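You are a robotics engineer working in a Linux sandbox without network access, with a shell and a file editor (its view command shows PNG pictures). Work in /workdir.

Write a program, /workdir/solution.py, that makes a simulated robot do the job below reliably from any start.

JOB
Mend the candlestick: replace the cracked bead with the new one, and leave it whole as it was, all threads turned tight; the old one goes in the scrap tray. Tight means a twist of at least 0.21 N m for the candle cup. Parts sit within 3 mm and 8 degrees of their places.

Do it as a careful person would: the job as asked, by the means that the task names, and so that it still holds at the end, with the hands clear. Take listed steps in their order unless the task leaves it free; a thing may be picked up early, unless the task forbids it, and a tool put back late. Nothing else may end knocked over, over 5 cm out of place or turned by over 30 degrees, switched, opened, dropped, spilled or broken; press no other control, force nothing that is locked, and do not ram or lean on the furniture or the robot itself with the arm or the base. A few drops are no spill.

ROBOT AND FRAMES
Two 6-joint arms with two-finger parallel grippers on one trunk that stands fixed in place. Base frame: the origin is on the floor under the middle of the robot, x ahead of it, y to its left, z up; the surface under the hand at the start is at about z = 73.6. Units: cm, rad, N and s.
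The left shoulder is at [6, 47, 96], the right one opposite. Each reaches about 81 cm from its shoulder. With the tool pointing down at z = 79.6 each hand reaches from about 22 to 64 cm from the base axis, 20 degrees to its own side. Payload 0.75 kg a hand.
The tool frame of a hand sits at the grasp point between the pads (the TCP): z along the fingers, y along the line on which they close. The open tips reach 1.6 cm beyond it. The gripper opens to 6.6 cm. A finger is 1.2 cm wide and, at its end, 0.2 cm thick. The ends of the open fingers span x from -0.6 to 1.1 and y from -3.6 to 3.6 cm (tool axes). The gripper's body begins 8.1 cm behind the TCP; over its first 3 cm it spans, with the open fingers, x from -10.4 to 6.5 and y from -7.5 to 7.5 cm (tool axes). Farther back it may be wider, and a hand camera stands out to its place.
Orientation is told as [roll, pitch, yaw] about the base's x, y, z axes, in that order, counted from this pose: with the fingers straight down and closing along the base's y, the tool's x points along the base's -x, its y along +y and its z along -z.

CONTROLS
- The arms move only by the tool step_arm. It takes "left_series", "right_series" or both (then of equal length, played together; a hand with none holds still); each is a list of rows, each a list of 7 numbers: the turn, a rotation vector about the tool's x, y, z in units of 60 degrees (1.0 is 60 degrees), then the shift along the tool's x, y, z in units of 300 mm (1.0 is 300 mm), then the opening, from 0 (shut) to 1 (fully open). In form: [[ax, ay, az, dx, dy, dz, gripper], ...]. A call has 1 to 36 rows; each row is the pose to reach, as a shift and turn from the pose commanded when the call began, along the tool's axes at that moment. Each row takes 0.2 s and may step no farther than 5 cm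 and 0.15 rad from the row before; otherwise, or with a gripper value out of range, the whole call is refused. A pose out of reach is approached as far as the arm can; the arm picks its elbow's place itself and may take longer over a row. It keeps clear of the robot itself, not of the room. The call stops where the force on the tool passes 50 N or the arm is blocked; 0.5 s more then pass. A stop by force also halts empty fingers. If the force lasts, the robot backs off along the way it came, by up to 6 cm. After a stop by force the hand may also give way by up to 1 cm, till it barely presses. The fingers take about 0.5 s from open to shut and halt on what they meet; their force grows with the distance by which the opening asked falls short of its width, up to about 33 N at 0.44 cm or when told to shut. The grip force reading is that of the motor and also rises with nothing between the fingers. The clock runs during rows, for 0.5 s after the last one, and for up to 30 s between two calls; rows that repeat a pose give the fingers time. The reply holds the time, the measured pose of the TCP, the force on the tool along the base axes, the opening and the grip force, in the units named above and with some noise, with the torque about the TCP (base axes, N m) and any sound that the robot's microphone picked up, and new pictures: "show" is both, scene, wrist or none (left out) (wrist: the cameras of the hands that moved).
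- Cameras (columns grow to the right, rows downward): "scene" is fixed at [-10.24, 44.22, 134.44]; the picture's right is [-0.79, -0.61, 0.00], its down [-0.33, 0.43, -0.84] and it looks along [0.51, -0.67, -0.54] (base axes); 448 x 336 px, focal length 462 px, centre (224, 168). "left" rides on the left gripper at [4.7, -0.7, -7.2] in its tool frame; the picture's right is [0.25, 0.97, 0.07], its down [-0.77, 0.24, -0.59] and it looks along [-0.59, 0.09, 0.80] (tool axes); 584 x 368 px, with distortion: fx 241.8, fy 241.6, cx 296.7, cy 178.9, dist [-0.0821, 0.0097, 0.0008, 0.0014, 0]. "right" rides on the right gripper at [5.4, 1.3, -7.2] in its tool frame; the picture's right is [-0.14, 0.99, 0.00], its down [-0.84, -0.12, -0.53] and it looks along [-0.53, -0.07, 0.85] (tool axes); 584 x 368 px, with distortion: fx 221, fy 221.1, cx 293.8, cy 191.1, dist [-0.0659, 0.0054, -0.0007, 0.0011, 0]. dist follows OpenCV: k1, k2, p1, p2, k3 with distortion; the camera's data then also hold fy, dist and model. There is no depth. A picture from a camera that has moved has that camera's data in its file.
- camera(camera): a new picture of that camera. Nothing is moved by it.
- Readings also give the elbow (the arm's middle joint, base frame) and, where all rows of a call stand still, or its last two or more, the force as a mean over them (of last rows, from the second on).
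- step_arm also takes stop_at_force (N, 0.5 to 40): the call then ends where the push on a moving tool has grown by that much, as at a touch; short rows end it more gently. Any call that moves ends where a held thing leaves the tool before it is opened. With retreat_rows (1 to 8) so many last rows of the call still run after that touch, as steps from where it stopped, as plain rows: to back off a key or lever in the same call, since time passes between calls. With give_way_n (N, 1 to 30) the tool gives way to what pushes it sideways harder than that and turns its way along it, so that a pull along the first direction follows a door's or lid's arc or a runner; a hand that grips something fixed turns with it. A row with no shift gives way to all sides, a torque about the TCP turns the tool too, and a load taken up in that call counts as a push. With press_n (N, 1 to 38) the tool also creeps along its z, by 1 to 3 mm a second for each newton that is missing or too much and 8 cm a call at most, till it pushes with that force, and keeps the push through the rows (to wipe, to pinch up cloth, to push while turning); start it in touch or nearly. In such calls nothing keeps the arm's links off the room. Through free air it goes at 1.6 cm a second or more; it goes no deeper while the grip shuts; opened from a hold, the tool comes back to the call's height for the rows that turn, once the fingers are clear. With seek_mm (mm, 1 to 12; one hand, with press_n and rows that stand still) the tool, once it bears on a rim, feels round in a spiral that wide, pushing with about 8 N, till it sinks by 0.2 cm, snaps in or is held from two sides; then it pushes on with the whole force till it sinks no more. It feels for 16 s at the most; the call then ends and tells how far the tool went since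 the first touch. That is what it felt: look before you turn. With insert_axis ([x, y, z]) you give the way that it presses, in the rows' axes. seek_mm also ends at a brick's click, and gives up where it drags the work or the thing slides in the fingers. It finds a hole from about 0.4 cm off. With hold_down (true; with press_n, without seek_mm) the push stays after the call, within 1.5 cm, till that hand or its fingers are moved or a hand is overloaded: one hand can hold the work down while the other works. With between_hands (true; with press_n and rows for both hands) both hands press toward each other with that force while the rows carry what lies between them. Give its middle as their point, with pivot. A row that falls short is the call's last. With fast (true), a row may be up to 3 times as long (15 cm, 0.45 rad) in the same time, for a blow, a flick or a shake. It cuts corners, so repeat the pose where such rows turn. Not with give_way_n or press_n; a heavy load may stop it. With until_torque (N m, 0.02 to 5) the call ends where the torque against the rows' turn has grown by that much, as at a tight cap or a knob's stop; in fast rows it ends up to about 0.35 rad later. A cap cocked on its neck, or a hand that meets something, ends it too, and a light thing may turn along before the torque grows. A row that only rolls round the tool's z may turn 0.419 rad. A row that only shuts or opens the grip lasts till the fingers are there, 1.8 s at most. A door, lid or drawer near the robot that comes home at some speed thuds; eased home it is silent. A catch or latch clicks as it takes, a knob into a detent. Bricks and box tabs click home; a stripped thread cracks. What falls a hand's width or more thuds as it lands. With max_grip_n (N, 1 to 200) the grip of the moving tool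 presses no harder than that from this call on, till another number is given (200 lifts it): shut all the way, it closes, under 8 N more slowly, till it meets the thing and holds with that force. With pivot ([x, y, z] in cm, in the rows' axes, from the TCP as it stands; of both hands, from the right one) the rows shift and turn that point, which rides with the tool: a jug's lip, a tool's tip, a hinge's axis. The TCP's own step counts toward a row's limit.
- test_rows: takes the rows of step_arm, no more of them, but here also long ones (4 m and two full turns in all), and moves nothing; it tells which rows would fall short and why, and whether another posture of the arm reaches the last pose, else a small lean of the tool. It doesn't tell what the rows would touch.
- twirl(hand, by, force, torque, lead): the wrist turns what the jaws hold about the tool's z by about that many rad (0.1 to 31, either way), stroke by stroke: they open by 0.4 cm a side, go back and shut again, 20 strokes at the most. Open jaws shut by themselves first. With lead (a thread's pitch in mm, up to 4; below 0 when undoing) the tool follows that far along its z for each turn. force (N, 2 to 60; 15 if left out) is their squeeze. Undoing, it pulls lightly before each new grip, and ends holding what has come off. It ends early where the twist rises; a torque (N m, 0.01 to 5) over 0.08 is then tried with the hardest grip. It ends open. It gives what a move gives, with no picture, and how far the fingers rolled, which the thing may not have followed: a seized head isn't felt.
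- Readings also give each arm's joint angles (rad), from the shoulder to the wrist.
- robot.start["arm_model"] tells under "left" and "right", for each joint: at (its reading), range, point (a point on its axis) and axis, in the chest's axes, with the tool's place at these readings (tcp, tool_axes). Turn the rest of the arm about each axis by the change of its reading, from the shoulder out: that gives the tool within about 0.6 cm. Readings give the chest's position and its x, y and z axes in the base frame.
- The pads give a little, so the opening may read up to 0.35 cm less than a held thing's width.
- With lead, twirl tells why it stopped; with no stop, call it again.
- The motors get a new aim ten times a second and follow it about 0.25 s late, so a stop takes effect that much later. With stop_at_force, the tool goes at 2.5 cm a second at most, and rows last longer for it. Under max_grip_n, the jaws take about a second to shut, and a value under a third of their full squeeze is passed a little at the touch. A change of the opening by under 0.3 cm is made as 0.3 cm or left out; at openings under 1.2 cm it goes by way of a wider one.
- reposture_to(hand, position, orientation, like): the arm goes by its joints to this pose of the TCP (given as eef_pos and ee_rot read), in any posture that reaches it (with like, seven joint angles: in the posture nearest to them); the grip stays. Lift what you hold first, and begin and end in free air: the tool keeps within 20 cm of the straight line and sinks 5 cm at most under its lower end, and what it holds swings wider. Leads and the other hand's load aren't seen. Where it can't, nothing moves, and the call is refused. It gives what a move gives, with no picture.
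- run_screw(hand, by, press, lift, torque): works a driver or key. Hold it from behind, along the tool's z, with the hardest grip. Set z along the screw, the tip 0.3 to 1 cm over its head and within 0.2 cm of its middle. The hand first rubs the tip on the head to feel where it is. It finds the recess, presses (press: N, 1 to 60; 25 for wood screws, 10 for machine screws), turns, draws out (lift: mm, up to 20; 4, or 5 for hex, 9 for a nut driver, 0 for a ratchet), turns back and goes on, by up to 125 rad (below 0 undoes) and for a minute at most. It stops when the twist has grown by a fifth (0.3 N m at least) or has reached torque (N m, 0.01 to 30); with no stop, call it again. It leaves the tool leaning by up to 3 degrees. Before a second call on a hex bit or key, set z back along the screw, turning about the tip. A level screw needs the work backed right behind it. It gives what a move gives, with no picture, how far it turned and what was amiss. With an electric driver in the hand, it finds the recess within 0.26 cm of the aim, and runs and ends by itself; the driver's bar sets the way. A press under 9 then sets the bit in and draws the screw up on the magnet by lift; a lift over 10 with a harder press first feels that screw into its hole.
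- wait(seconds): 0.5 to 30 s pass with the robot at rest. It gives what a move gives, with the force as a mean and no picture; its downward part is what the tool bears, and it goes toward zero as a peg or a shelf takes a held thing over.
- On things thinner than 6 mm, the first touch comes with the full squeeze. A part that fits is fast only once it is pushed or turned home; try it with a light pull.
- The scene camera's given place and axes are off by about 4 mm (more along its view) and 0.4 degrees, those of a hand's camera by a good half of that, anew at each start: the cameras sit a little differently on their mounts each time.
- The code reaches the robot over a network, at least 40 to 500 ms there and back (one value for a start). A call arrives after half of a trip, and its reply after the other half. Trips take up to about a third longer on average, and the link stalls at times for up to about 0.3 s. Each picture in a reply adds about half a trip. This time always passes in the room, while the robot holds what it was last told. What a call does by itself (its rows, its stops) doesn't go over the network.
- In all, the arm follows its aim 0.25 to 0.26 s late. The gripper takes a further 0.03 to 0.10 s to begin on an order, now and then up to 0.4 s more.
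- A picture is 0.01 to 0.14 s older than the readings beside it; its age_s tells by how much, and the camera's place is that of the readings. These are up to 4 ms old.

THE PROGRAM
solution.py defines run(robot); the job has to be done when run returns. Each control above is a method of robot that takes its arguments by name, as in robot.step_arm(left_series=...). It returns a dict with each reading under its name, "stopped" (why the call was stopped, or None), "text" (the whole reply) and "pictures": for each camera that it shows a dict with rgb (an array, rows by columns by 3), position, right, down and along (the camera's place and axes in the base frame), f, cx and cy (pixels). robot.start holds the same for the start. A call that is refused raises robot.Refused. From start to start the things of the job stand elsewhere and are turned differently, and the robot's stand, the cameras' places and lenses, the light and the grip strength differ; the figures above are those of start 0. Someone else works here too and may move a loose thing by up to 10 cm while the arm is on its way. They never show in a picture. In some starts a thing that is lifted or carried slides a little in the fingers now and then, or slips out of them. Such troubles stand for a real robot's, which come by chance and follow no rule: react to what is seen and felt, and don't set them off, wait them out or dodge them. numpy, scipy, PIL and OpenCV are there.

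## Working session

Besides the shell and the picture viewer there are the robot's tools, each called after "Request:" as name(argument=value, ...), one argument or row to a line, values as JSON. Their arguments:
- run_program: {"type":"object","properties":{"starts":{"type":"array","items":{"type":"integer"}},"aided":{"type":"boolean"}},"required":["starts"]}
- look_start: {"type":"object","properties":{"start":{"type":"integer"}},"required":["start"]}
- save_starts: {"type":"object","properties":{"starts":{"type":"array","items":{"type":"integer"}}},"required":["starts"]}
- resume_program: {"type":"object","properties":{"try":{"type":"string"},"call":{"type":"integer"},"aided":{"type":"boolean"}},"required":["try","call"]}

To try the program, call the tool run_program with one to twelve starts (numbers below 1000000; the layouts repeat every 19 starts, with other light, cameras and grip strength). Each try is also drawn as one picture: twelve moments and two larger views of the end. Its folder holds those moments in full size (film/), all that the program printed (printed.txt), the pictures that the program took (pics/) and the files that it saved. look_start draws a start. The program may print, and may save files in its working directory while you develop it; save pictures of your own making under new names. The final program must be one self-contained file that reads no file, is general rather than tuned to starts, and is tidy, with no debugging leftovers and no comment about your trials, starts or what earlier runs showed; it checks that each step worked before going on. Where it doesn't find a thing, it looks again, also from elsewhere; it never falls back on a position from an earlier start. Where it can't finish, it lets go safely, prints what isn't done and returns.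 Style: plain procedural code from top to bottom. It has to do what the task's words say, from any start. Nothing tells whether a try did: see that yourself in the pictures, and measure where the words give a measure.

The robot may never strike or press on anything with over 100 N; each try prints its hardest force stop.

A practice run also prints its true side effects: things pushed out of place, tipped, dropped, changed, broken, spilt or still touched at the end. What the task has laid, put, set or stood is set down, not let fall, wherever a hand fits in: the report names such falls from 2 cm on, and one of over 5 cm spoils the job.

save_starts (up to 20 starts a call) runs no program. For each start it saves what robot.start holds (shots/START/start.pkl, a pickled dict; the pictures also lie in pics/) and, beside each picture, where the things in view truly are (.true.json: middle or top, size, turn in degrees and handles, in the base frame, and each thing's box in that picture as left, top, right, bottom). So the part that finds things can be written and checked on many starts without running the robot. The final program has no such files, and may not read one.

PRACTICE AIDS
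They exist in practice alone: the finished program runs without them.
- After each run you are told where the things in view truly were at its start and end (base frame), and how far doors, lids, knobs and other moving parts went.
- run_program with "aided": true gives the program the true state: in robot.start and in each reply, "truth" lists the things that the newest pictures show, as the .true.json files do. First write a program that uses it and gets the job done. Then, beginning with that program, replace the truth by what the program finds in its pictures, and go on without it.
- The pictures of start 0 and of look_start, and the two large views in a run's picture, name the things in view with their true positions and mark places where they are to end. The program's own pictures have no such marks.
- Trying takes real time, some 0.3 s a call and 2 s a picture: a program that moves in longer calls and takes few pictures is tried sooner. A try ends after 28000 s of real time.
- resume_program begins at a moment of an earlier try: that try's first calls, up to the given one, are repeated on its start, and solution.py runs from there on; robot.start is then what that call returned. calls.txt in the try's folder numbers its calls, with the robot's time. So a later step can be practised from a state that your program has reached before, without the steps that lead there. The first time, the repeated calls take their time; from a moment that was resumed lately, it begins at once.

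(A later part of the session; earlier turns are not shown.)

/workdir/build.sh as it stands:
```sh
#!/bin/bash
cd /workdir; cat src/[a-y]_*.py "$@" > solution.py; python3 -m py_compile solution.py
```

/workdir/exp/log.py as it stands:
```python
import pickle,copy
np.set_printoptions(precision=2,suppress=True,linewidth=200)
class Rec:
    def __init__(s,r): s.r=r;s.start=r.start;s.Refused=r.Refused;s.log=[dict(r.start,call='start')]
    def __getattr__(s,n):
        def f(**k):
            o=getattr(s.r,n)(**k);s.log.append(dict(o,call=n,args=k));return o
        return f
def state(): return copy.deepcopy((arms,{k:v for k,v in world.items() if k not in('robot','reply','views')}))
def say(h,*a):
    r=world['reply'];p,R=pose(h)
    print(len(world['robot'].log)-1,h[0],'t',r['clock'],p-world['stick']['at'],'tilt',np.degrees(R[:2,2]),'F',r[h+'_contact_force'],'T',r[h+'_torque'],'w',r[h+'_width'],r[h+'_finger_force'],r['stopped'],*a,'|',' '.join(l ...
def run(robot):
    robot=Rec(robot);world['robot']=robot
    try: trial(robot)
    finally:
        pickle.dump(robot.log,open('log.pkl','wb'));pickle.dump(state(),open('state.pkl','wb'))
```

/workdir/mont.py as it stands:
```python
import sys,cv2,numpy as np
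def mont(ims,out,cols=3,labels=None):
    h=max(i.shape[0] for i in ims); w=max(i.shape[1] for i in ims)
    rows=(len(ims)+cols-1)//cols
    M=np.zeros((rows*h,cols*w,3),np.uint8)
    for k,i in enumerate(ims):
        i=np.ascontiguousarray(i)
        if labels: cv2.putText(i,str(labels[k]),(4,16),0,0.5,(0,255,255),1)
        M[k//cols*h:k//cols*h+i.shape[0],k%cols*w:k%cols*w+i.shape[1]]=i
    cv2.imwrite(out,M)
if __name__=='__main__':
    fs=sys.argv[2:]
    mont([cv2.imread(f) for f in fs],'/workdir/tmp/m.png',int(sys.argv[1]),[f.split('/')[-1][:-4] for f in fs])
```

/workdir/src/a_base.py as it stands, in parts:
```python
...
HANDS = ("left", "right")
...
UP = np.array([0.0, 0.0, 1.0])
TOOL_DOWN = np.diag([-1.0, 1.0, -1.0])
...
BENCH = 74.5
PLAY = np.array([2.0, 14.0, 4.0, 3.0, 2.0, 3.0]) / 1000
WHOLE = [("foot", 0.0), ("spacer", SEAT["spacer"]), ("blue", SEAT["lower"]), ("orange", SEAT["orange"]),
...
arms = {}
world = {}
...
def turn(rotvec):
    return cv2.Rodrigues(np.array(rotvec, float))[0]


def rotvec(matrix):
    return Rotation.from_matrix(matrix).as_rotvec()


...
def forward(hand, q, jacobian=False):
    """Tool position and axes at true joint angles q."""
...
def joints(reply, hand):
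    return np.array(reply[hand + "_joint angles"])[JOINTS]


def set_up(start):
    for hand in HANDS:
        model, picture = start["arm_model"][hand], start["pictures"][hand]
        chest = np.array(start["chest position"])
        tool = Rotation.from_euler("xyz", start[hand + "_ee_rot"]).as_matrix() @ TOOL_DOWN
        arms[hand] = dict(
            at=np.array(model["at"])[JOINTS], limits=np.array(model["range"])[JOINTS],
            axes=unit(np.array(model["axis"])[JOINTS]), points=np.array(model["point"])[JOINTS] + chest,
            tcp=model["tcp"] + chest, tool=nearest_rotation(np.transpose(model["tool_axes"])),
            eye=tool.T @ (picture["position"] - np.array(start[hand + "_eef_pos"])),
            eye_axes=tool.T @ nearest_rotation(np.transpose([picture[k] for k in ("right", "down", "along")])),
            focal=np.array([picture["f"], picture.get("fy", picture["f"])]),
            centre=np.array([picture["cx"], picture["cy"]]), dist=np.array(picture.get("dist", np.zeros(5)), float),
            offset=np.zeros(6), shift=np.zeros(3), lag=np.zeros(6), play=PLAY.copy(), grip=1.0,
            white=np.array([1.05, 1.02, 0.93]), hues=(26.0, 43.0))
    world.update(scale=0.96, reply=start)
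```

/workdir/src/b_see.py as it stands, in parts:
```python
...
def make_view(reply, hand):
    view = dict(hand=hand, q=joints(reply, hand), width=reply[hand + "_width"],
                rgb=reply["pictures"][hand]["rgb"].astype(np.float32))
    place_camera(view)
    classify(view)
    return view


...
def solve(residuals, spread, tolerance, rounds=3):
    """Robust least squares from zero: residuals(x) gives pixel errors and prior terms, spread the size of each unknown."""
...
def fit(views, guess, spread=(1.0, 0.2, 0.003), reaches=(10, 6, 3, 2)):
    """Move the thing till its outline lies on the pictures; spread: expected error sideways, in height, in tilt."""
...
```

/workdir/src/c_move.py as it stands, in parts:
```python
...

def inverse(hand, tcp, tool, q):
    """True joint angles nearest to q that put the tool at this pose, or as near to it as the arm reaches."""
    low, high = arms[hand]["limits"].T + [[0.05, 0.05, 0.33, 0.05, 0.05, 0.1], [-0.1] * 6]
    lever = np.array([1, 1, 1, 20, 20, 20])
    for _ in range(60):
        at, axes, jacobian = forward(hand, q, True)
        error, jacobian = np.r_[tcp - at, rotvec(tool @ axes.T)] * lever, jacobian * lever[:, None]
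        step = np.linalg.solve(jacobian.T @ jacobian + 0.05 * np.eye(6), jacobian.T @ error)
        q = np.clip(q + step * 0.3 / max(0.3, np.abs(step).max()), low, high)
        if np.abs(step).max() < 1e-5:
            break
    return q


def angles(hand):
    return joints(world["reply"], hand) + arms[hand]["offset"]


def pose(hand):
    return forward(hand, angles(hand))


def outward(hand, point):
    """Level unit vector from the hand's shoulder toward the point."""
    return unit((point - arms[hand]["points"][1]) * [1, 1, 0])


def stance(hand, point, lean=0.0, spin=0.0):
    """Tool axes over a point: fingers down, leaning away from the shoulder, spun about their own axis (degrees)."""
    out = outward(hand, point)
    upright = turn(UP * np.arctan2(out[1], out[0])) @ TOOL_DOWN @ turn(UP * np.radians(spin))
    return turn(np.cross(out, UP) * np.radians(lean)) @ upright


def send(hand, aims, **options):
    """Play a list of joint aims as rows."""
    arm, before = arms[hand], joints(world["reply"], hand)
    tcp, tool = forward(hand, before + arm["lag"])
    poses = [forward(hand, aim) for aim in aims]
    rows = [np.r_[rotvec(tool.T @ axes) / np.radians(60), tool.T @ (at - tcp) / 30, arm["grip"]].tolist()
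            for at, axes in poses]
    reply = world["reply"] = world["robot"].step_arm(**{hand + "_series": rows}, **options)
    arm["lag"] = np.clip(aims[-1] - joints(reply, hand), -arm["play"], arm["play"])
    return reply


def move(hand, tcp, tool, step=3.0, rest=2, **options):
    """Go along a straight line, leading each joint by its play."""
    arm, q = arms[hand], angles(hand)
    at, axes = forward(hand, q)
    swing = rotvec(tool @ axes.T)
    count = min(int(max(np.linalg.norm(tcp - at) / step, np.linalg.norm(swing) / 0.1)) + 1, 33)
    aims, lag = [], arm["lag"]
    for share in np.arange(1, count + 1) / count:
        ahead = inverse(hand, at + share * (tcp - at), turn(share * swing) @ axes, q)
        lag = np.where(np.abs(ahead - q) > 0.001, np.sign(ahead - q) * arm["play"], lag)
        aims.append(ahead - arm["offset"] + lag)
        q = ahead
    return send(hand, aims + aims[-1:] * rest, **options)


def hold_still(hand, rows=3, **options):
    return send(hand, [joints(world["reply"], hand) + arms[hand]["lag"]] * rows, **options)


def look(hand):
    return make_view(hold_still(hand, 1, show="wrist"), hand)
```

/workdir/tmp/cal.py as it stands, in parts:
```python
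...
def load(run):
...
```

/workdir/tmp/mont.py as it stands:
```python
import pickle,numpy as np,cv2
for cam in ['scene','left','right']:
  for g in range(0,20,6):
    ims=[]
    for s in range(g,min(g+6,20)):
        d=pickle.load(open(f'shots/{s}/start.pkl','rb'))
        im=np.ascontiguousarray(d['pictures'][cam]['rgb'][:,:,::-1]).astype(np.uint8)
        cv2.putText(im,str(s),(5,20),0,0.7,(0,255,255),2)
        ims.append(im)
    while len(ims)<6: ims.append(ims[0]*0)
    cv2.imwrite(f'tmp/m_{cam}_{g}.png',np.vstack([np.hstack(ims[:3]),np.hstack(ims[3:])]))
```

```bash
cd /workdir; head -22 runs/004_start0/printed.txt | tr -d ','; ls runs/004_start0/pics/*.png | tail -11 | xargs -n1 basename | tr '\n' ' '; python3 mont.py 3 $(ls runs/004_start0/pics/*.png | tail -8 | head -6)
```

```text
1 l t 3.4 [-9.66 15.3  15.95] tilt [ 13.14 -20.29] F [2.8 -4.7 -0.9] T [0.13 0.06 -0.04] w 6.59 0.0 None | 
3 r t 8.3 [-0.23  0.11 20.69] tilt [-0.26 -0.36] F [-4.3 -5.8 -2.0] T [0.08 -0.05 0.04] w 6.59 0.0 None | 
joint 0 1.5
   0 [0 0 0 1 1 3 3 3 3 3 3 3 0 -2 -4 -7 -7 -7 -7 -7 -7 -7 -7 -7 -4 -4 -2 0]
   1 [7 7 7 10 12 12 12 12 12 12 12 12 10 10 10 10 10 10 10 10 12 12 12 12 12 12 12 12]
   2 [-12 -12 -12 -19 -21 -21 -21 -21 -16 -16 -16 -14 -14 -14 -12 -18 -18 -18 -18 -18 -19 -19 -19 -19 -19 -16 -14 -16]
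   4 [5 5 5 7 9 9 9 9 4 2 2 2 2 2 2 5 5 5 5 5 5 5 5 5 5 2 2 2]
   5 [0 0 0 0 -2 -2 -2 -2 -2 -2 -2 -3 -3 -3 -3 -3 -3 -3 -3 -3 -3 -3 -3 -3 -2 -3 -3 -3]
joint 1 6
   0 [0 0 1 1 1 1 1 1 3 3 3 3 3 3 3 3 3 3 3 3 3 3 3 3 3 3 3 3]
   1 [5 12 12 17 24 28 31 31 31 31 31 31 31 29 28 17 14 0 0 2 0 2 0 2 0 0 8 17]
   2 [-7 -7 -2 2 2 2 -5 -10 -12 -19 -24 -14 -17 -16 -16 -16 -16 -7 4 12 12 11 12 14 14 14 11 9]
   3 [2 0 0 0 -2 0 0 0 0 0 0 -2 -2 -2 -2 2 2 0 0 0 -2 -2 -2 -2 -2 0 -2 0]
   4 [7 10 3 2 3 2 9 10 10 14 19 5 12 9 14 10 10 3 -2 -11 -5 -9 -7 -11 -5 -7 -4 -4]
joint 2 3
   1 [0 5 5 5 5 5 9 9 9 7 9 9 7 7 11 11 11 11 11 12 12 12 12 12 12 12 12 14]
   2 [0 -2 -2 12 12 10 2 3 5 -7 0 0 -12 -16 -32 -32 -33 -39 -40 -32 -14 -16 -16 -14 -14 -12 -4 -2]
   3 [0 0 0 0 0 2 2 2 2 2 2 2 2 2 2 2 2 2 2 2 -2 -2 -2 -2 -2 -2 -2 -2]
   4 [0 6 4 -3 -3 6 11 2 2 11 0 0 9 11 16 16 13 14 14 7 0 7 7 7 7 7 4 4]
joint 3 2
   2 [0 0 2 0 0 0 0 2 2 2 2 7 7 7 7 7 7 7 7 7 7 7 5 5 7 4 -3 -3]
   3 [0 0 7 9 9 9 9 9 9 9 2 2 2 2 2 -5 -5 -5 -5 -5 -5 -5 0 0 0 0 9 9]
175_right.png 181_left.png 182_right.png 184_right.png 185_left.png 188_right.png 189_left.png 192_right.png 193_left.png 196_right.png 197_left.png 
```

View /workdir/tmp/m.png

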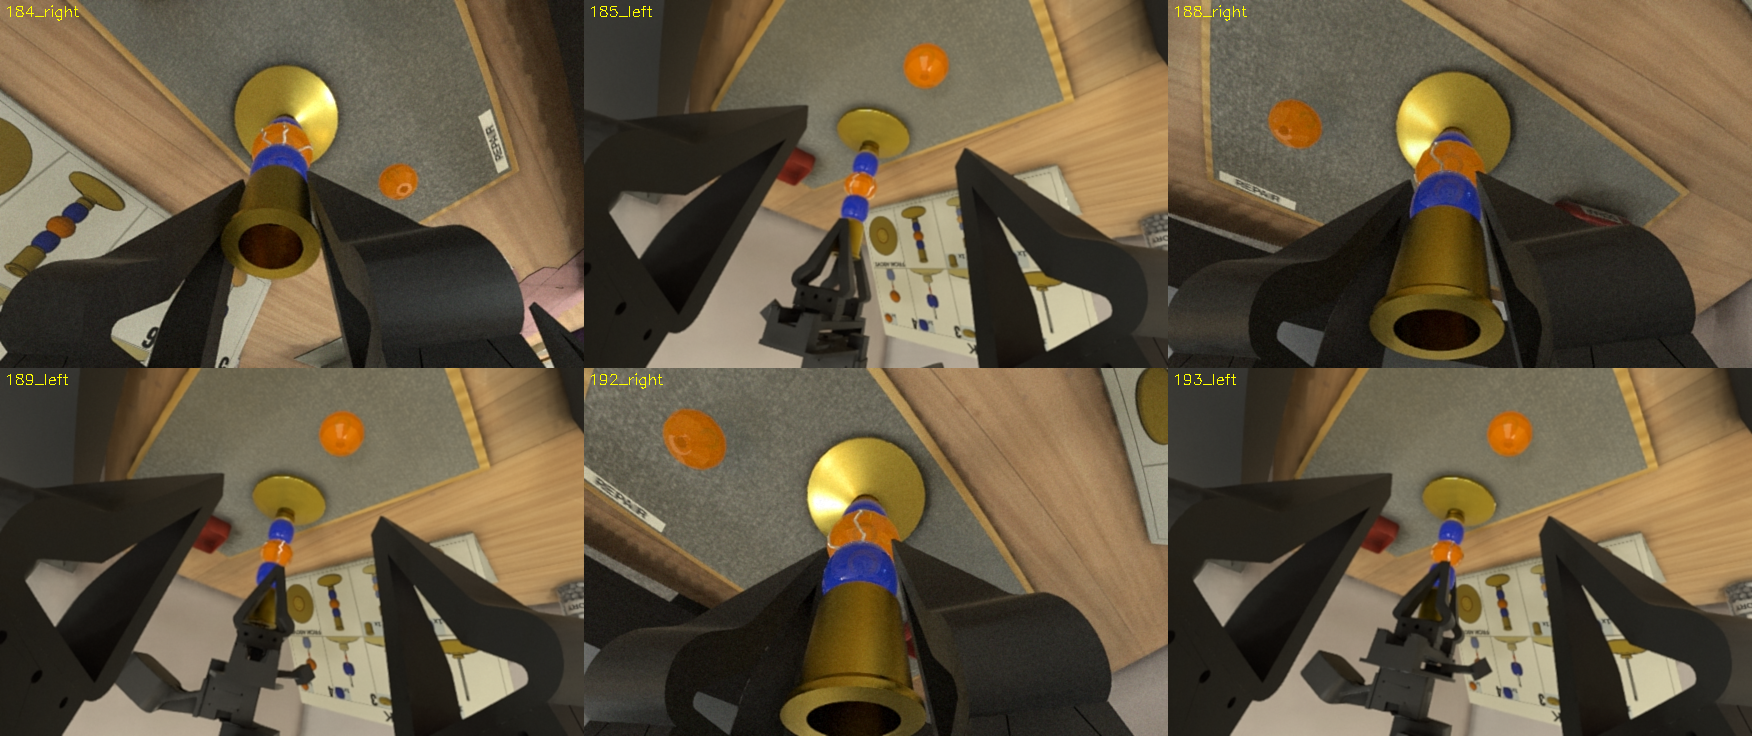

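```bash
cd /workdir; cat > exp/e2.py <<'E'
def trial(robot):
    set_up(robot.start)
    a,w=pickle.load(open('/workdir/tmp/cals.pkl','rb'))[0]
    for h in HANDS: arms[h].update(a[h])
    world.update(w);c=world['stick']['at'];s=world['scale']
    h='left';move(h,c-18*outward(h,c)+16*UP,stance(h,c,25))
    h='right';move(h,c+24*UP-3*outward(h,c),stance(h,c));move(h,c+21*UP,stance(h,c),rest=5);say(h)
    u=outward(h,c);B=np.array([u,np.cross(UP,u),UP])
    def stepc(d,n=2):
        R=Rotation.from_euler('xyz',world['reply'][h+'_ee_rot']).as_matrix()@TOOL_DOWN
        r=world['reply']=robot.step_arm(right_series=[[0,0,0,*map(float,R.T@(np.array(d)@B)/30),1]]*n,show='wrist')
        v=make_view(r,h);f=fit([v],world['stick'],(.3,.3,.0005),(4,2))
        rd=B@(v['tcp']-c);return np.r_[rd,B@(v['tcp']-f['at']),np.array(joints(r,h))*10,B@r[h+'_contact_force']/10]
    def show(name,out,rows):
        out=np.array(out);out[:,:12]-=out[0,:12];out=np.round(out*100).astype(int);print(name)
        for k in rows:print('  ',['r','t','z','Vr','Vt','Vz','q0','q1','q2','q3','q4','q5','Fr','Ft','Fz'][k],*out[:,k])
    show('still',[stepc([0,0,0]) for i in range(8)],[0,3,4,5,8,12])
    seq=[0]+[1]*12+[-1]*18
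    show('radial .5',[stepc([.05*d,0,0]) for d in seq],[0,3,4,5,7,8,10,12])
    show('tang .5',[stepc([0,.05*d,0]) for d in seq],[1,3,4,5,6,9,13])
    show('z 1.5',[stepc([0,0,.15*d]) for d in seq],[2,3,4,5,7,8,10,12])
E
./build.sh exp/log.py exp/e2.py
```

```text
(no output)
```

Request:
run_program(
  starts=[0],
  aided=true,
)

```text
start 0: the program ran to its end; ended at 121 s after 104 calls; force stops 0; side effects: none; picture: runs/005_start0/film.png
truly, at the start (base frame, cm): candlestick foot middle [38.2, -2.8, 81.2], turned -94.0 degrees; brass spacer middle [38.2, -2.8, 77.9], turned -94.0 degrees; large blue bead middle [38.2, -2.8, 79.7], turned -94.0 degrees; new bead middle [33.7, 9.5, 76.0], turned -90.0 degrees; large blue bead middle [38.2, -2.8, 85.6], turned -94.0 degrees; candle cup middle [38.2, -2.8, 88.9], turned -94.0 degrees; cracked bead middle [38.2, -2.8, 82.6], turned -94.0 degrees; scrap tray top [33.2, -20.6, 74.9], turned 98.0 degrees; scrap tray middle [33.2, -20.6, 75.8], turned 98.0 degrees; label middle [32.6, 27.7, 78.7], turned -85.0 degrees; label feeder middle [38.7, 28.2, 78.6], turned -85.0 degrees; repair board middle [33.0, -4.7, 74.0], turned -93.0 degrees; candlestick leaflet middle [67.0, -7.4, 86.9], turned -91.0 degrees; mailer right lid wing middle [29.4, 40.8, 73.7], turned to 0.0 degrees (shut 90.0, open 0.0); mailer tuck flap middle [41.6, 41.0, 73.7], turned to -0.0 degrees (shut 90.0, open 0.0)
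truly, at the end (base frame, cm): candlestick foot middle [38.2, -2.8, 81.2], turned -94.0 degrees; brass spacer middle [38.2, -2.8, 77.9], turned -94.0 degrees; large blue bead middle [38.2, -2.8, 79.7], turned -94.0 degrees; new bead middle [33.7, 9.5, 76.0], turned -90.0 degrees; large blue bead middle [38.2, -2.8, 85.6], turned -94.0 degrees; candle cup middle [38.2, -2.8, 88.9], turned -94.0 degrees; cracked bead middle [38.2, -2.8, 82.6], turned -94.0 degrees; scrap tray top [33.2, -20.6, 74.9], turned 98.0 degrees; repair board middle [33.0, -4.7, 74.0], turned -93.0 degrees; label middle [32.6, 27.7, 78.7], turned -85.0 degrees; label feeder middle [38.7, 28.2, 78.6], turned -85.0 degrees; scrap tray middle [33.2, -20.6, 75.8], turned 98.0 degrees; candlestick leaflet middle [67.0, -7.4, 86.9], turned -91.0 degrees; mailer right lid wing middle [29.4, 40.8, 73.7], turned to 0.0 degrees (shut 90.0, open 0.0); mailer tuck flap middle [41.6, 41.0, 73.7], turned to -0.0 degrees (shut 90.0, open 0.0); mailer right back ear middle [24.0, 46.7, 73.7], turned to 0.0 degrees (shut 90.0, open 0.0)
truly, parts that move: mailer right lid wing turns from 90 (shut) to 0 (open) degrees: 0 at the start, 0 to 0 on the way, 0 at the end; mailer tuck flap turns from 90 (shut) to 0 (open) degrees: -0 at the start, -0 to -0 on the way, -0 at the end; mailer right back ear turns from 90 (shut) to 0 (open) degrees: 0 at the start, 0 to 0 on the way, 0 at the end
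-4.5, -6.2, -2.2] T [0.09, -0.09, 0.04] w 6.59 0.0 None | 
still
   r 0 0 0 0 0 0 0 0
   Vr 0 0 0 0 0 0 0 0
   Vt 0 0 0 0 0 0 0 0
   Vz 0 1 -1 0 0 0 0 0
   q2 0 0 0 0 0 0 0 0
   Fr -78 -80 -83 -90 -81 -81 -79 -86
radial .5
   r 0 7 12 21 37 37 44 44 56 61 61 72 72 72 72 72 65 65 54 54 51 38 18 18 13 13 13 13 13 6 -5
   Vr 0 6 16 21 34 34 47 47 61 63 63 73 73 73 73 73 64 63 51 51 53 39 22 22 11 10 11 11 10 2 -3
   Vt 0 1 2 3 3 3 3 3 3 3 3 3 3 3 3 3 3 3 3 4 3 3 3 3 4 4 4 4 4 4 4
   Vz 0 -1 -7 -6 -6 -7 -4 -8 -15 -7 -7 -8 -8 -7 -8 -7 -42 -42 -72 -73 -75 -111 -171 -172 -188 -188 -188 -188 -188 -186 -187
   q1 0 3 8 12 20 20 27 27 34 36 36 43 43 43 43 43 45 45 45 45 45 45 47 47 45 45 45 45 45 40 36
   q2 0 -7 -14 -21 -35 -35 -49 -49 -57 -64 -64 -78 -78 -78 -78 -78 -68 -68 -59 -59 -57 -47 -28 -28 -21 -21 -21 -21 -21 -12 -3
   q4 0 3 7 9 14 14 23 23 24 28 28 35 35 35 35 35 29 29 26 26 26 23 14 14 10 10 10 10 10 5 2
   Fr -76 -89 -90 -86 -80 -86 -60 -91 -96 -85 -91 -90 -82 -54 -45 6 7 9 55 56 28 69 90 64 99 109 101 94 103 96 95
tang .5
   t 0 0 0 0 5 5 5 16 27 27 38 38 38 38 38 38 38 38 38 38 27 27 27 16 5 5 5 5 0 0 -11
   Vr 0 0 3 0 -2 -4 -4 -6 -9 -10 -14 -12 -12 -14 -14 -14 -14 -14 -16 -14 -14 -14 -14 -14 -16 -16 -16 -16 -17 -17 -17
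   Vt 0 0 0 4 9 14 14 22 26 31 35 40 40 40 40 40 40 40 40 40 34 34 28 19 13 13 13 7 4 -2 -8
   Vz 0 0 -1 -9 -8 -10 -10 -12 -23 -23 -20 -17 -17 -17 -16 -16 -16 -16 -7 -8 -8 -9 -9 -10 -7 -7 -7 -8 -7 -7 -7
   q0 0 0 0 0 1 1 1 3 5 5 7 7 7 7 7 7 7 7 7 7 5 5 5 3 1 1 1 1 0 0 -2
   q3 0 0 0 0 0 0 0 0 0 0 0 0 0 0 0 0 0 0 0 0 0 0 0 0 0 0 0 0 0 0 0
   Ft -2 2 3 7 1 -10 6 7 -3 0 1 -14 1 -1 -1 -1 -4 -2 -1 1 7 1 8 4 1 2 -1 -5 6 -4 8
z 1.5
   z 0 0 38 74 94 95 95 95 101 143 149 195 196 196 196 190 190 172 142 142 101 80 65 42 47 0 -15 -21 -42 -66 -78
   Vr 0 -6 0 7 8 10 10 -2 -8 -3 -5 -1 -3 -3 -3 4 11 14 8 11 4 4 4 7 7 8 8 8 5 3 3
   Vt 0 -6 -7 -7 -7 -7 -7 -7 -7 -7 -7 -6 -7 -7 -7 -7 -7 -7 -7 -7 -7 -11 -11 -11 -11 -11 -11 -11 -11 -11 -11
   Vz 0 3 34 71 92 91 91 92 100 143 149 187 188 188 188 187 187 172 140 139 98 76 57 43 41 1 -14 -23 -43 -68 -80
   q1 0 0 -2 -2 -2 -2 -2 -2 -2 -2 -2 -4 -4 -4 -4 -2 -2 -2 -2 -2 -2 -2 -2 0 -2 0 0 0 0 0 0
   q2 0 0 -9 -21 -28 -28 -28 -28 -30 -44 -46 -58 -58 -58 -58 -60 -60 -54 -44 -44 -30 -23 -18 -14 -12 0 5 7 14 22 26
   q4 0 2 9 18 23 25 25 30 35 45 49 56 58 58 58 56 51 47 38 37 28 23 16 11 9 -3 -9 -12 -17 -26 -28
   Fr 54 -15 2 -25 -36 25 78 13 -9 -18 -22 -27 -18 6 36 73 74 81 77 70 74 87 86 98 55 82 82 78 85 99 94
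```

```bash
cd /workdir; sed -e 's|right_series=\[\[0,0,0,\*map(float,R.T@(np.array(d)@B)/30),1\]\]\*n|right_series=[[0,0,a,*map(float,R.T@(np.array(d)@B)/30),1] for a in(.02,-.02,.02,0)]|' -e "/show('still'/s/range(8)/range(3)/" -e 's/\[1\]\*12+\[-1\]\*18/[1]*10+[-1]*16/' exp/e2.py > exp/e3.py; ./build.sh exp/log.py exp/e3.py
```

```text
(no output)
```

Request:
run_program(
  starts=[0],
  aided=true,
)

```text
start 0: the program ran to its end; ended at 137 s after 87 calls; force stops 0; side effects: none; picture: runs/006_start0/film.png
truly, at the start (base frame, cm): candlestick foot middle [38.2, -2.8, 81.2], turned -94.0 degrees; brass spacer middle [38.2, -2.8, 77.9], turned -94.0 degrees; large blue bead middle [38.2, -2.8, 79.7], turned -94.0 degrees; new bead middle [33.7, 9.5, 76.0], turned -90.0 degrees; large blue bead middle [38.2, -2.8, 85.6], turned -94.0 degrees; candle cup middle [38.2, -2.8, 88.9], turned -94.0 degrees; cracked bead middle [38.2, -2.8, 82.6], turned -94.0 degrees; scrap tray top [33.2, -20.6, 74.9], turned 98.0 degrees; scrap tray middle [33.2, -20.6, 75.8], turned 98.0 degrees; label middle [32.6, 27.7, 78.7], turned -85.0 degrees; label feeder middle [38.7, 28.2, 78.6], turned -85.0 degrees; repair board middle [33.0, -4.7, 74.0], turned -93.0 degrees; candlestick leaflet middle [67.0, -7.4, 86.9], turned -91.0 degrees; mailer right lid wing middle [29.4, 40.8, 73.7], turned to 0.0 degrees (shut 90.0, open 0.0); mailer tuck flap middle [41.6, 41.0, 73.7], turned to -0.0 degrees (shut 90.0, open 0.0)
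truly, at the end (base frame, cm): candlestick foot middle [38.2, -2.8, 81.2], turned -94.0 degrees; brass spacer middle [38.2, -2.8, 77.9], turned -94.0 degrees; large blue bead middle [38.2, -2.8, 79.7], turned -94.0 degrees; new bead middle [33.7, 9.5, 76.0], turned -90.0 degrees; large blue bead middle [38.2, -2.8, 85.6], turned -94.0 degrees; candle cup middle [38.2, -2.8, 88.9], turned -94.0 degrees; cracked bead middle [38.2, -2.8, 82.6], turned -94.0 degrees; scrap tray top [33.2, -20.6, 74.9], turned 98.0 degrees; repair board middle [33.0, -4.7, 74.0], turned -93.0 degrees; label middle [32.6, 27.7, 78.7], turned -85.0 degrees; label feeder middle [38.7, 28.2, 78.6], turned -85.0 degrees; scrap tray middle [33.2, -20.6, 75.8], turned 98.0 degrees; candlestick leaflet middle [67.0, -7.4, 86.9], turned -91.0 degrees; mailer right lid wing middle [29.4, 40.8, 73.7], turned to 0.0 degrees (shut 90.0, open 0.0); mailer tuck flap middle [41.6, 41.0, 73.7], turned to -0.0 degrees (shut 90.0, open 0.0); mailer right back ear middle [24.0, 46.7, 73.7], turned to 0.0 degrees (shut 90.0, open 0.0)
truly, parts that move: mailer right lid wing turns from 90 (shut) to 0 (open) degrees: 0 at the start, 0 to 0 on the way, 0 at the end; mailer tuck flap turns from 90 (shut) to 0 (open) degrees: -0 at the start, -0 to -0 on the way, -0 at the end; mailer right back ear turns from 90 (shut) to 0 (open) degrees: 0 at the start, 0 to 0 on the way, 0 at the end
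3 r t 8.3 [-0.2  -0.03 20.61] tilt [-0.19 -0.76] F [-4.5, -6.2, -2.2] T [0.09, -0.09, 0.04] w 6.59 0.0 None | 
still
   r 0 4 0
   Vr 0 5 1
   Vt 0 0 6
   Vz 0 -2 -19
   q2 0 0 0
   Fr -79 28 -87
radial .5
   r 0 0 0 9 9 18 25 36 42 51 51 51 51 51 33 33 33 18 4 -5 3 -15 -16 -22 -20 -31 -31
   Vr 0 0 1 11 11 15 22 32 44 47 47 49 45 47 33 31 28 16 6 -2 1 -13 -22 -28 -24 -28 -31
   Vt 0 1 2 3 4 6 0 6 2 7 1 2 4 4 3 3 4 2 8 3 1 3 3 4 3 4 5
   Vz 0 0 -3 -7 -7 3 0 -5 0 0 0 -14 -18 -20 -67 -67 -67 -122 -137 -144 -160 -192 -189 -179 -181 -182 -183
   q1 0 0 0 4 4 5 10 19 24 28 28 28 28 28 28 28 28 30 30 30 30 30 24 24 23 21 19
   q2 0 0 0 -5 -5 -12 -19 -35 -44 -51 -51 -47 -46 -46 -30 -30 -30 -14 -7 -5 -2 10 17 14 19 23 26
   q4 0 0 0 0 0 2 5 14 19 21 21 17 16 16 10 10 10 2 2 5 -2 -5 -11 -5 -11 -9 -12
   Fr -17 -25 -16 -86 35 -94 -59 -56 -63 -16 -37 24 -6 35 44 -15 52 74 -9 -13 89 16 40 59 70 8 67
tang .5
   t 0 4 4 4 12 12 16 16 27 27 27 27 27 27 27 27 27 27 16 16 16 4 4 4 -7 -22 -22
   Vr 0 1 4 4 10 14 5 15 14 11 12 1 3 8 13 13 6 4 2 -2 -3 0 -3 -5 -3 10 0
   Vt 0 0 0 -1 5 5 12 12 23 24 24 25 25 25 25 26 25 25 18 13 13 -2 -8 -7 -14 -28 -25
   Vz 0 28 38 9 40 38 39 39 42 21 21 5 31 30 29 24 7 6 7 22 22 18 20 21 19 40 17
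   q0 0 0 0 0 3 3 3 3 5 5 5 5 5 5 5 5 5 5 3 3 3 0 0 0 -2 -4 -4
   q3 0 2 2 2 -2 -2 0 0 0 0 0 0 0 0 0 0 0 0 0 0 0 2 2 2 2 0 0
   Ft 5 5 4 2 1 -6 3 1 -7 -2 5 1 0 10 6 2 3 1 5 -9 0 3 -2 -2 8 -4 2
z 1.5
   z 0 12 15 18 42 81 75 115 111 127 149 169 169 154 101 60 68 53 12 12 12 -10 -27 -36 -36 -31 -78
   Vr 0 0 -3 -6 -4 -3 -3 -2 3 -7 -6 8 8 3 5 1 5 7 0 -1 -1 1 4 10 15 12 7
   Vt 0 2 -3 -3 -10 -5 -4 -8 -9 -7 -5 -5 -8 -4 -7 -9 -7 -11 -8 -7 -4 -8 -7 -12 -7 -2 -3
   Vz 0 11 19 21 44 82 81 110 115 124 140 167 167 149 105 65 72 57 10 12 12 -12 -25 -33 -32 -32 -78
   q1 0 0 0 -1 -1 -1 -1 -3 -1 -3 -3 -3 -3 -3 -1 -1 -1 -1 -1 -1 -1 -1 0 0 0 -1 0
   q2 0 -4 -5 -4 -12 -25 -23 -33 -35 -37 -44 -51 -51 -46 -32 -18 -21 -16 -2 -2 -2 5 9 12 12 12 26
   q4 0 6 9 9 20 27 28 37 39 40 49 49 49 44 32 20 21 14 4 4 4 -5 -10 -14 -17 -15 -29
   Fr 85 -28 50 22 -26 84 -11 -32 58 15 -28 21 17 76 53 81 23 45 21 -26 4 79 88 65 60 33 37
```

```bash
cd /workdir; python3 - <<'E'
s=open('src/c_move.py').read()
a=s.index('def inverse(');b=s.index('def angles(')
s=s[:a]+'''def inverse(hand, tcp, tool, q, shoulder=True):
    """True joint angles nearest to q that put the tool at this pose, or as near to it as the arm reaches."""
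    low, high = arms[hand]["limits"].T + [[0.05, 0.05, 0.33, 0.05, 0.05, 0.1], [-0.1] * 6]
    lever = np.repeat([1, 20 if shoulder else 2], 3)
    for _ in range(60):
        at, axes, jacobian = forward(hand, q, True)
        error = np.r_[tcp - at, rotvec(tool @ axes.T)] * lever
        jacobian = jacobian * lever[:, None] * [1, shoulder, 1, 1, 1, 1]
        step = np.linalg.solve(jacobian.T @ jacobian + 0.05 * np.eye(6), jacobian.T @ error)
        q = np.clip(q + step * 0.3 / max(0.3, np.abs(step).max()), low, high)
        if np.abs(step).max() < 1e-5:
            break
    return q


'''+s[b:]
a=s.index('def move(');b=s.index('def hold_still(')
s=s[:a]+'''def move(hand, tcp, tool, step=3.0, rest=2, **options):
    """Go along a straight line, leading each joint by its play. The shoulder sticks most and sits out small moves."""
    arm, q = arms[hand], angles(hand)
    at, axes = forward(hand, q)
    swing = rotvec(tool @ axes.T)
    count = min(int(max(np.linalg.norm(tcp - at) / step, np.linalg.norm(swing) / 0.1)) + 1, 36 - rest)
    near, near_axes = forward(hand, inverse(hand, tcp, tool, q, False))
    shoulder = np.linalg.norm(near - tcp) > 0.02 or np.linalg.norm(rotvec(tool @ near_axes.T)) > 0.012
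    aims, lag, turned = [], arm["lag"], q
    for share in np.arange(1, count + 1) / count:
        q = inverse(hand, at + share * (tcp - at), turn(share * swing) @ axes, q, shoulder)
        moving = np.abs(q - turned) > [0.0005, 0.002, 0.002, 0.004, 0.0015, 0.004]
        lag, turned = np.where(moving, np.sign(q - turned) * PLAY, lag), np.where(moving, q, turned)
        aims.append(q - arm["offset"] + lag)
    return send(hand, aims + aims[-1:] * rest, **options)


def settle(hand, tcp, tool, sideways=0.1, height=0.2, tries=6):
    """Correct until the tool rests within these distances of the pose."""
    for _ in range(tries):
        at, axes = pose(hand)
        if (np.linalg.norm((tcp - at)[:2]) < sideways and abs(tcp[2] - at[2]) < height
                and np.linalg.norm(rotvec(tool @ axes.T)) < 0.02):
            return True
        move(hand, tcp, tool, step=1.0)
    return False


def roll(hand, angle, rise=0.0, step=0.25, **options):
    """Turn the wrist about the tool's axis (above 0: clockwise from above) while the aim rises along that axis."""
    count = min(int(abs(angle) / step) + 1, 36)
    rows = [[0, 0, share * angle / np.radians(60), 0, 0, -share * rise / 30, arms[hand]["grip"]]
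            for share in np.arange(1, count + 1) / count]
    world["reply"] = world["robot"].step_arm(**{hand + "_series": np.array(rows).tolist()}, **options)
    return world["reply"]


'''+s[b:]
s=s.replace('-arm["play"], arm["play"]','-PLAY, PLAY')
open('src/c_move.py','w').write(s)
s=open('src/a_base.py').read().replace(' play=PLAY.copy(),','').replace('[2.0, 14.0, 4.0, 3.0, 2.0, 3.0]','[2.2, 15.0, 4.0, 3.0, 2.0, 3.0]')
open('src/a_base.py','w').write(s)
E
cat >> exp/log.py <<'E'
def tru(*names):
    return ' '.join(f"{t['name'].split()[-1]}{t['centre']}y{t['yaw']:.0f}t{t['tilt']}" for t in world['reply'].get('truth',[]) if any(n in t['name'] for n in names) and 'centre' in t)
E
cat > exp/e4.py <<'E'
def trial(robot):
    set_up(robot.start)
    a,w=pickle.load(open('/workdir/tmp/cals.pkl','rb'))[0]
    for h in HANDS: arms[h].update(a[h])
    world.update(w);c=world['stick']['at'];s=world['scale']
    h='left';move(h,c-14*outward(h,c)+9*UP,stance(h,c,20))
    h='right';R=stance(h,c,0,90);move(h,c+24*UP-3*outward(h,c),R);arm=arms[h]
    print(settle(h,c+19.5*UP,R));say(h)
    v=look(h);f=fit([v],world['stick']);world['stick']=f;c=f['at']
    print(settle(h,c+15.2*s*UP,R));say(h)
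    for k in range(3):
        arm['grip']=0;hold_still(h,5,max_grip_n=200);say(h)
        if k==0: roll(h,0,-1.0,show='wrist');say(h,tru('cup','foot'))
        for i in range(6):
            roll(h,-[.05,.1,.15,.3,.9,1.6][i],1.0 if (k,i)==(0,4) else 0,show='wrist');say(h,'%.2f'%angles(h)[5],tru('cup','foot'))
        arm['grip']=.7;hold_still(h,3);roll(h,3.1);say(h)
        v=look(h);f=fit([v],world['stick']);world['stick']=f;c=f['at']
        print(settle(h,c+15.2*s*UP,R));say(h)
E
./build.sh exp/log.py exp/e4.py
```

```text
(no output)
```

Request:
run_program(
  starts=[0],
  aided=true,
)

```text
start 0: the program crashed; ended at 30 s after 22 calls; force stops 0; side effects: stick cup is still touched; picture: runs/007_start0/film.png
truly, at the start (base frame, cm): candlestick foot middle [38.2, -2.8, 81.2], turned -94.0 degrees; brass spacer middle [38.2, -2.8, 77.9], turned -94.0 degrees; large blue bead middle [38.2, -2.8, 79.7], turned -94.0 degrees; new bead middle [33.7, 9.5, 76.0], turned -90.0 degrees; large blue bead middle [38.2, -2.8, 85.6], turned -94.0 degrees; candle cup middle [38.2, -2.8, 88.9], turned -94.0 degrees; cracked bead middle [38.2, -2.8, 82.6], turned -94.0 degrees; scrap tray top [33.2, -20.6, 74.9], turned 98.0 degrees; scrap tray middle [33.2, -20.6, 75.8], turned 98.0 degrees; label middle [32.6, 27.7, 78.7], turned -85.0 degrees; label feeder middle [38.7, 28.2, 78.6], turned -85.0 degrees; repair board middle [33.0, -4.7, 74.0], turned -93.0 degrees; candlestick leaflet middle [67.0, -7.4, 86.9], turned -91.0 degrees; mailer right lid wing middle [29.4, 40.8, 73.7], turned to 0.0 degrees (shut 90.0, open 0.0); mailer tuck flap middle [41.6, 41.0, 73.7], turned to -0.0 degrees (shut 90.0, open 0.0)
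truly, at the end (base frame, cm): candlestick foot middle [38.3, -2.7, 81.2], turned -93.0 degrees; brass spacer middle [38.3, -2.7, 77.9], turned -93.0 degrees; large blue bead middle [38.3, -2.7, 79.7], turned -93.0 degrees; new bead middle [33.7, 9.5, 76.0], turned -90.0 degrees; large blue bead middle [38.3, -2.7, 85.6], turned -93.0 degrees; candle cup middle [38.3, -2.7, 88.9], turned -59.0 degrees; cracked bead middle [38.3, -2.7, 82.7], turned -93.0 degrees; scrap tray top [33.2, -20.6, 74.9], turned 98.0 degrees; repair board middle [33.0, -4.7, 74.0], turned -93.0 degrees; label middle [32.6, 27.7, 78.7], turned -85.0 degrees; label feeder middle [38.7, 28.2, 78.6], turned -85.0 degrees; scrap tray middle [33.2, -20.6, 75.8], turned 98.0 degrees; candlestick leaflet middle [67.0, -7.4, 86.9], turned -91.0 degrees; mailer right lid wing middle [29.4, 40.8, 73.7], turned to 0.0 degrees (shut 90.0, open 0.0); mailer tuck flap middle [41.6, 41.0, 73.7], turned to -0.0 degrees (shut 90.0, open 0.0); mailer right back ear middle [24.0, 46.7, 73.7], turned to 0.0 degrees (shut 90.0, open 0.0)
truly, parts that move: mailer right lid wing turns from 90 (shut) to 0 (open) degrees: 0 at the start, 0 to 0 on the way, 0 at the end; mailer tuck flap turns from 90 (shut) to 0 (open) degrees: -0 at the start, -0 to -0 on the way, -0 at the end; mailer right back ear turns from 90 (shut) to 0 (open) degrees: 0 at the start, 0 to 0 on the way, 0 at the end
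False
8 r t 13.8 [ 0.09  0.05 19.67] tilt [0.06 0.2 ] F [5.4, 6.7, 1.0] T [-0.12, 0.09, -0.05] w 6.59 0.0 None | 
False
15 r t 22.9 [ 0.07  0.   14.69] tilt [-0.05 -0.15] F [1.0, 2.1, 1.7] T [-0.08, 0.1, 0.01] w 6.59 0.1 None | 
16 r t 24.8 [ 0.06 -0.02 14.54] tilt [-0.05 -0.15] F [2.5, 2.5, 8.1] T [0.04, -0.11, 0.0] w 2.9 32.6 None | 
17 r t 25.6 [ 0.04 -0.06 14.45] tilt [0.03 0.15] F [-1.7, -1.3, 14.9] T [-0.5, 0.3, -0.04] w 2.9 32.6 None foot[38.2, -2.8, 81.2]y-94t0 cup[38.3, -2.8, 88.9]y-94t0 | 
18 r t 26.5 [ 0.06 -0.03 14.56] tilt [0.13 0.29] F [-3.7, -2.9, 13.8] T [-0.2, 0.12, -0.06] w 2.9 33.0 None 1.53 foot[38.3, -2.8, 81.2]y-93t0 cup[38.3, -2.8, 88.9]y-91t0 | 
19 r t 27.4 [ 0.03 -0.01 14.56] tilt [0.04 0.36] F [-6.2, -5.6, 10.1] T [-0.32, 0.11, -0.02] w 2.9 33.0 None 1.43 foot[38.3, -2.8, 81.2]y-93t0 cup[38.3, -2.8, 88.9]y-85t0 | 
20 r t 28.3 [ 0.02 -0.02 14.45] tilt [-0.02  0.28] F [-7.5, -8.4, 9.1] T [-0.31, 0.14, -0.05] w 2.9 32.6 None 1.28 foot[38.3, -2.7, 81.2]y-93t0 cup[38.3, -2.7, 88.9]y-77t0 | 
21 r t 29.4 [ 0.05  0.01 14.45] tilt [0.04 0.38] F [-2.3, -3.0, 12.3] T [-0.31, 0.19, -0.02] w 2.9 33.0 None 0.98 foot[38.3, -2.7, 81.2]y-93t0 cup[38.3, -2.7, 88.9]y-60t0 | 
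Traceback (most recent call last):
  File "solution.py", line 475, in run
    try: trial(robot)
         ~~~~~^^^^^^^
  File "solution.py", line 494, in trial
    roll(h,-[.05,.1,.15,.3,.9,1.6][i],1.0 if (k,i)==(0,4) else 0,show='wrist');say(h,'%.2f'%angles(h)[5],tru('cup','foot'))
    ~~~~^^^^^^^^^^^^^^^^^^^^^^^^^^^^^^^^^^^^^^^^^^^^^^^^^^^^^^^^^^^^^^^^^^^^^^
  File "solution.py", line 449, in roll
    world["reply"] = world["robot"].step_arm(**{hand + "_series": np.array(rows).tolist()}, **options)
                     ~~~~~~~~~~~~~~~~~~~~~~~^^^^^^^^^^^^^^^^^^^^^^^^^^^^^^^^^^^^^^^^^^^^^^^^^^^^^^^^^^
  File "solution.py", line 467, in f
    o=getattr(s.r,n)(**k);s.log.append(dict(o,call=n,args=k));return o
Refused: row 1 steps farther than a row can; nothing moved
```

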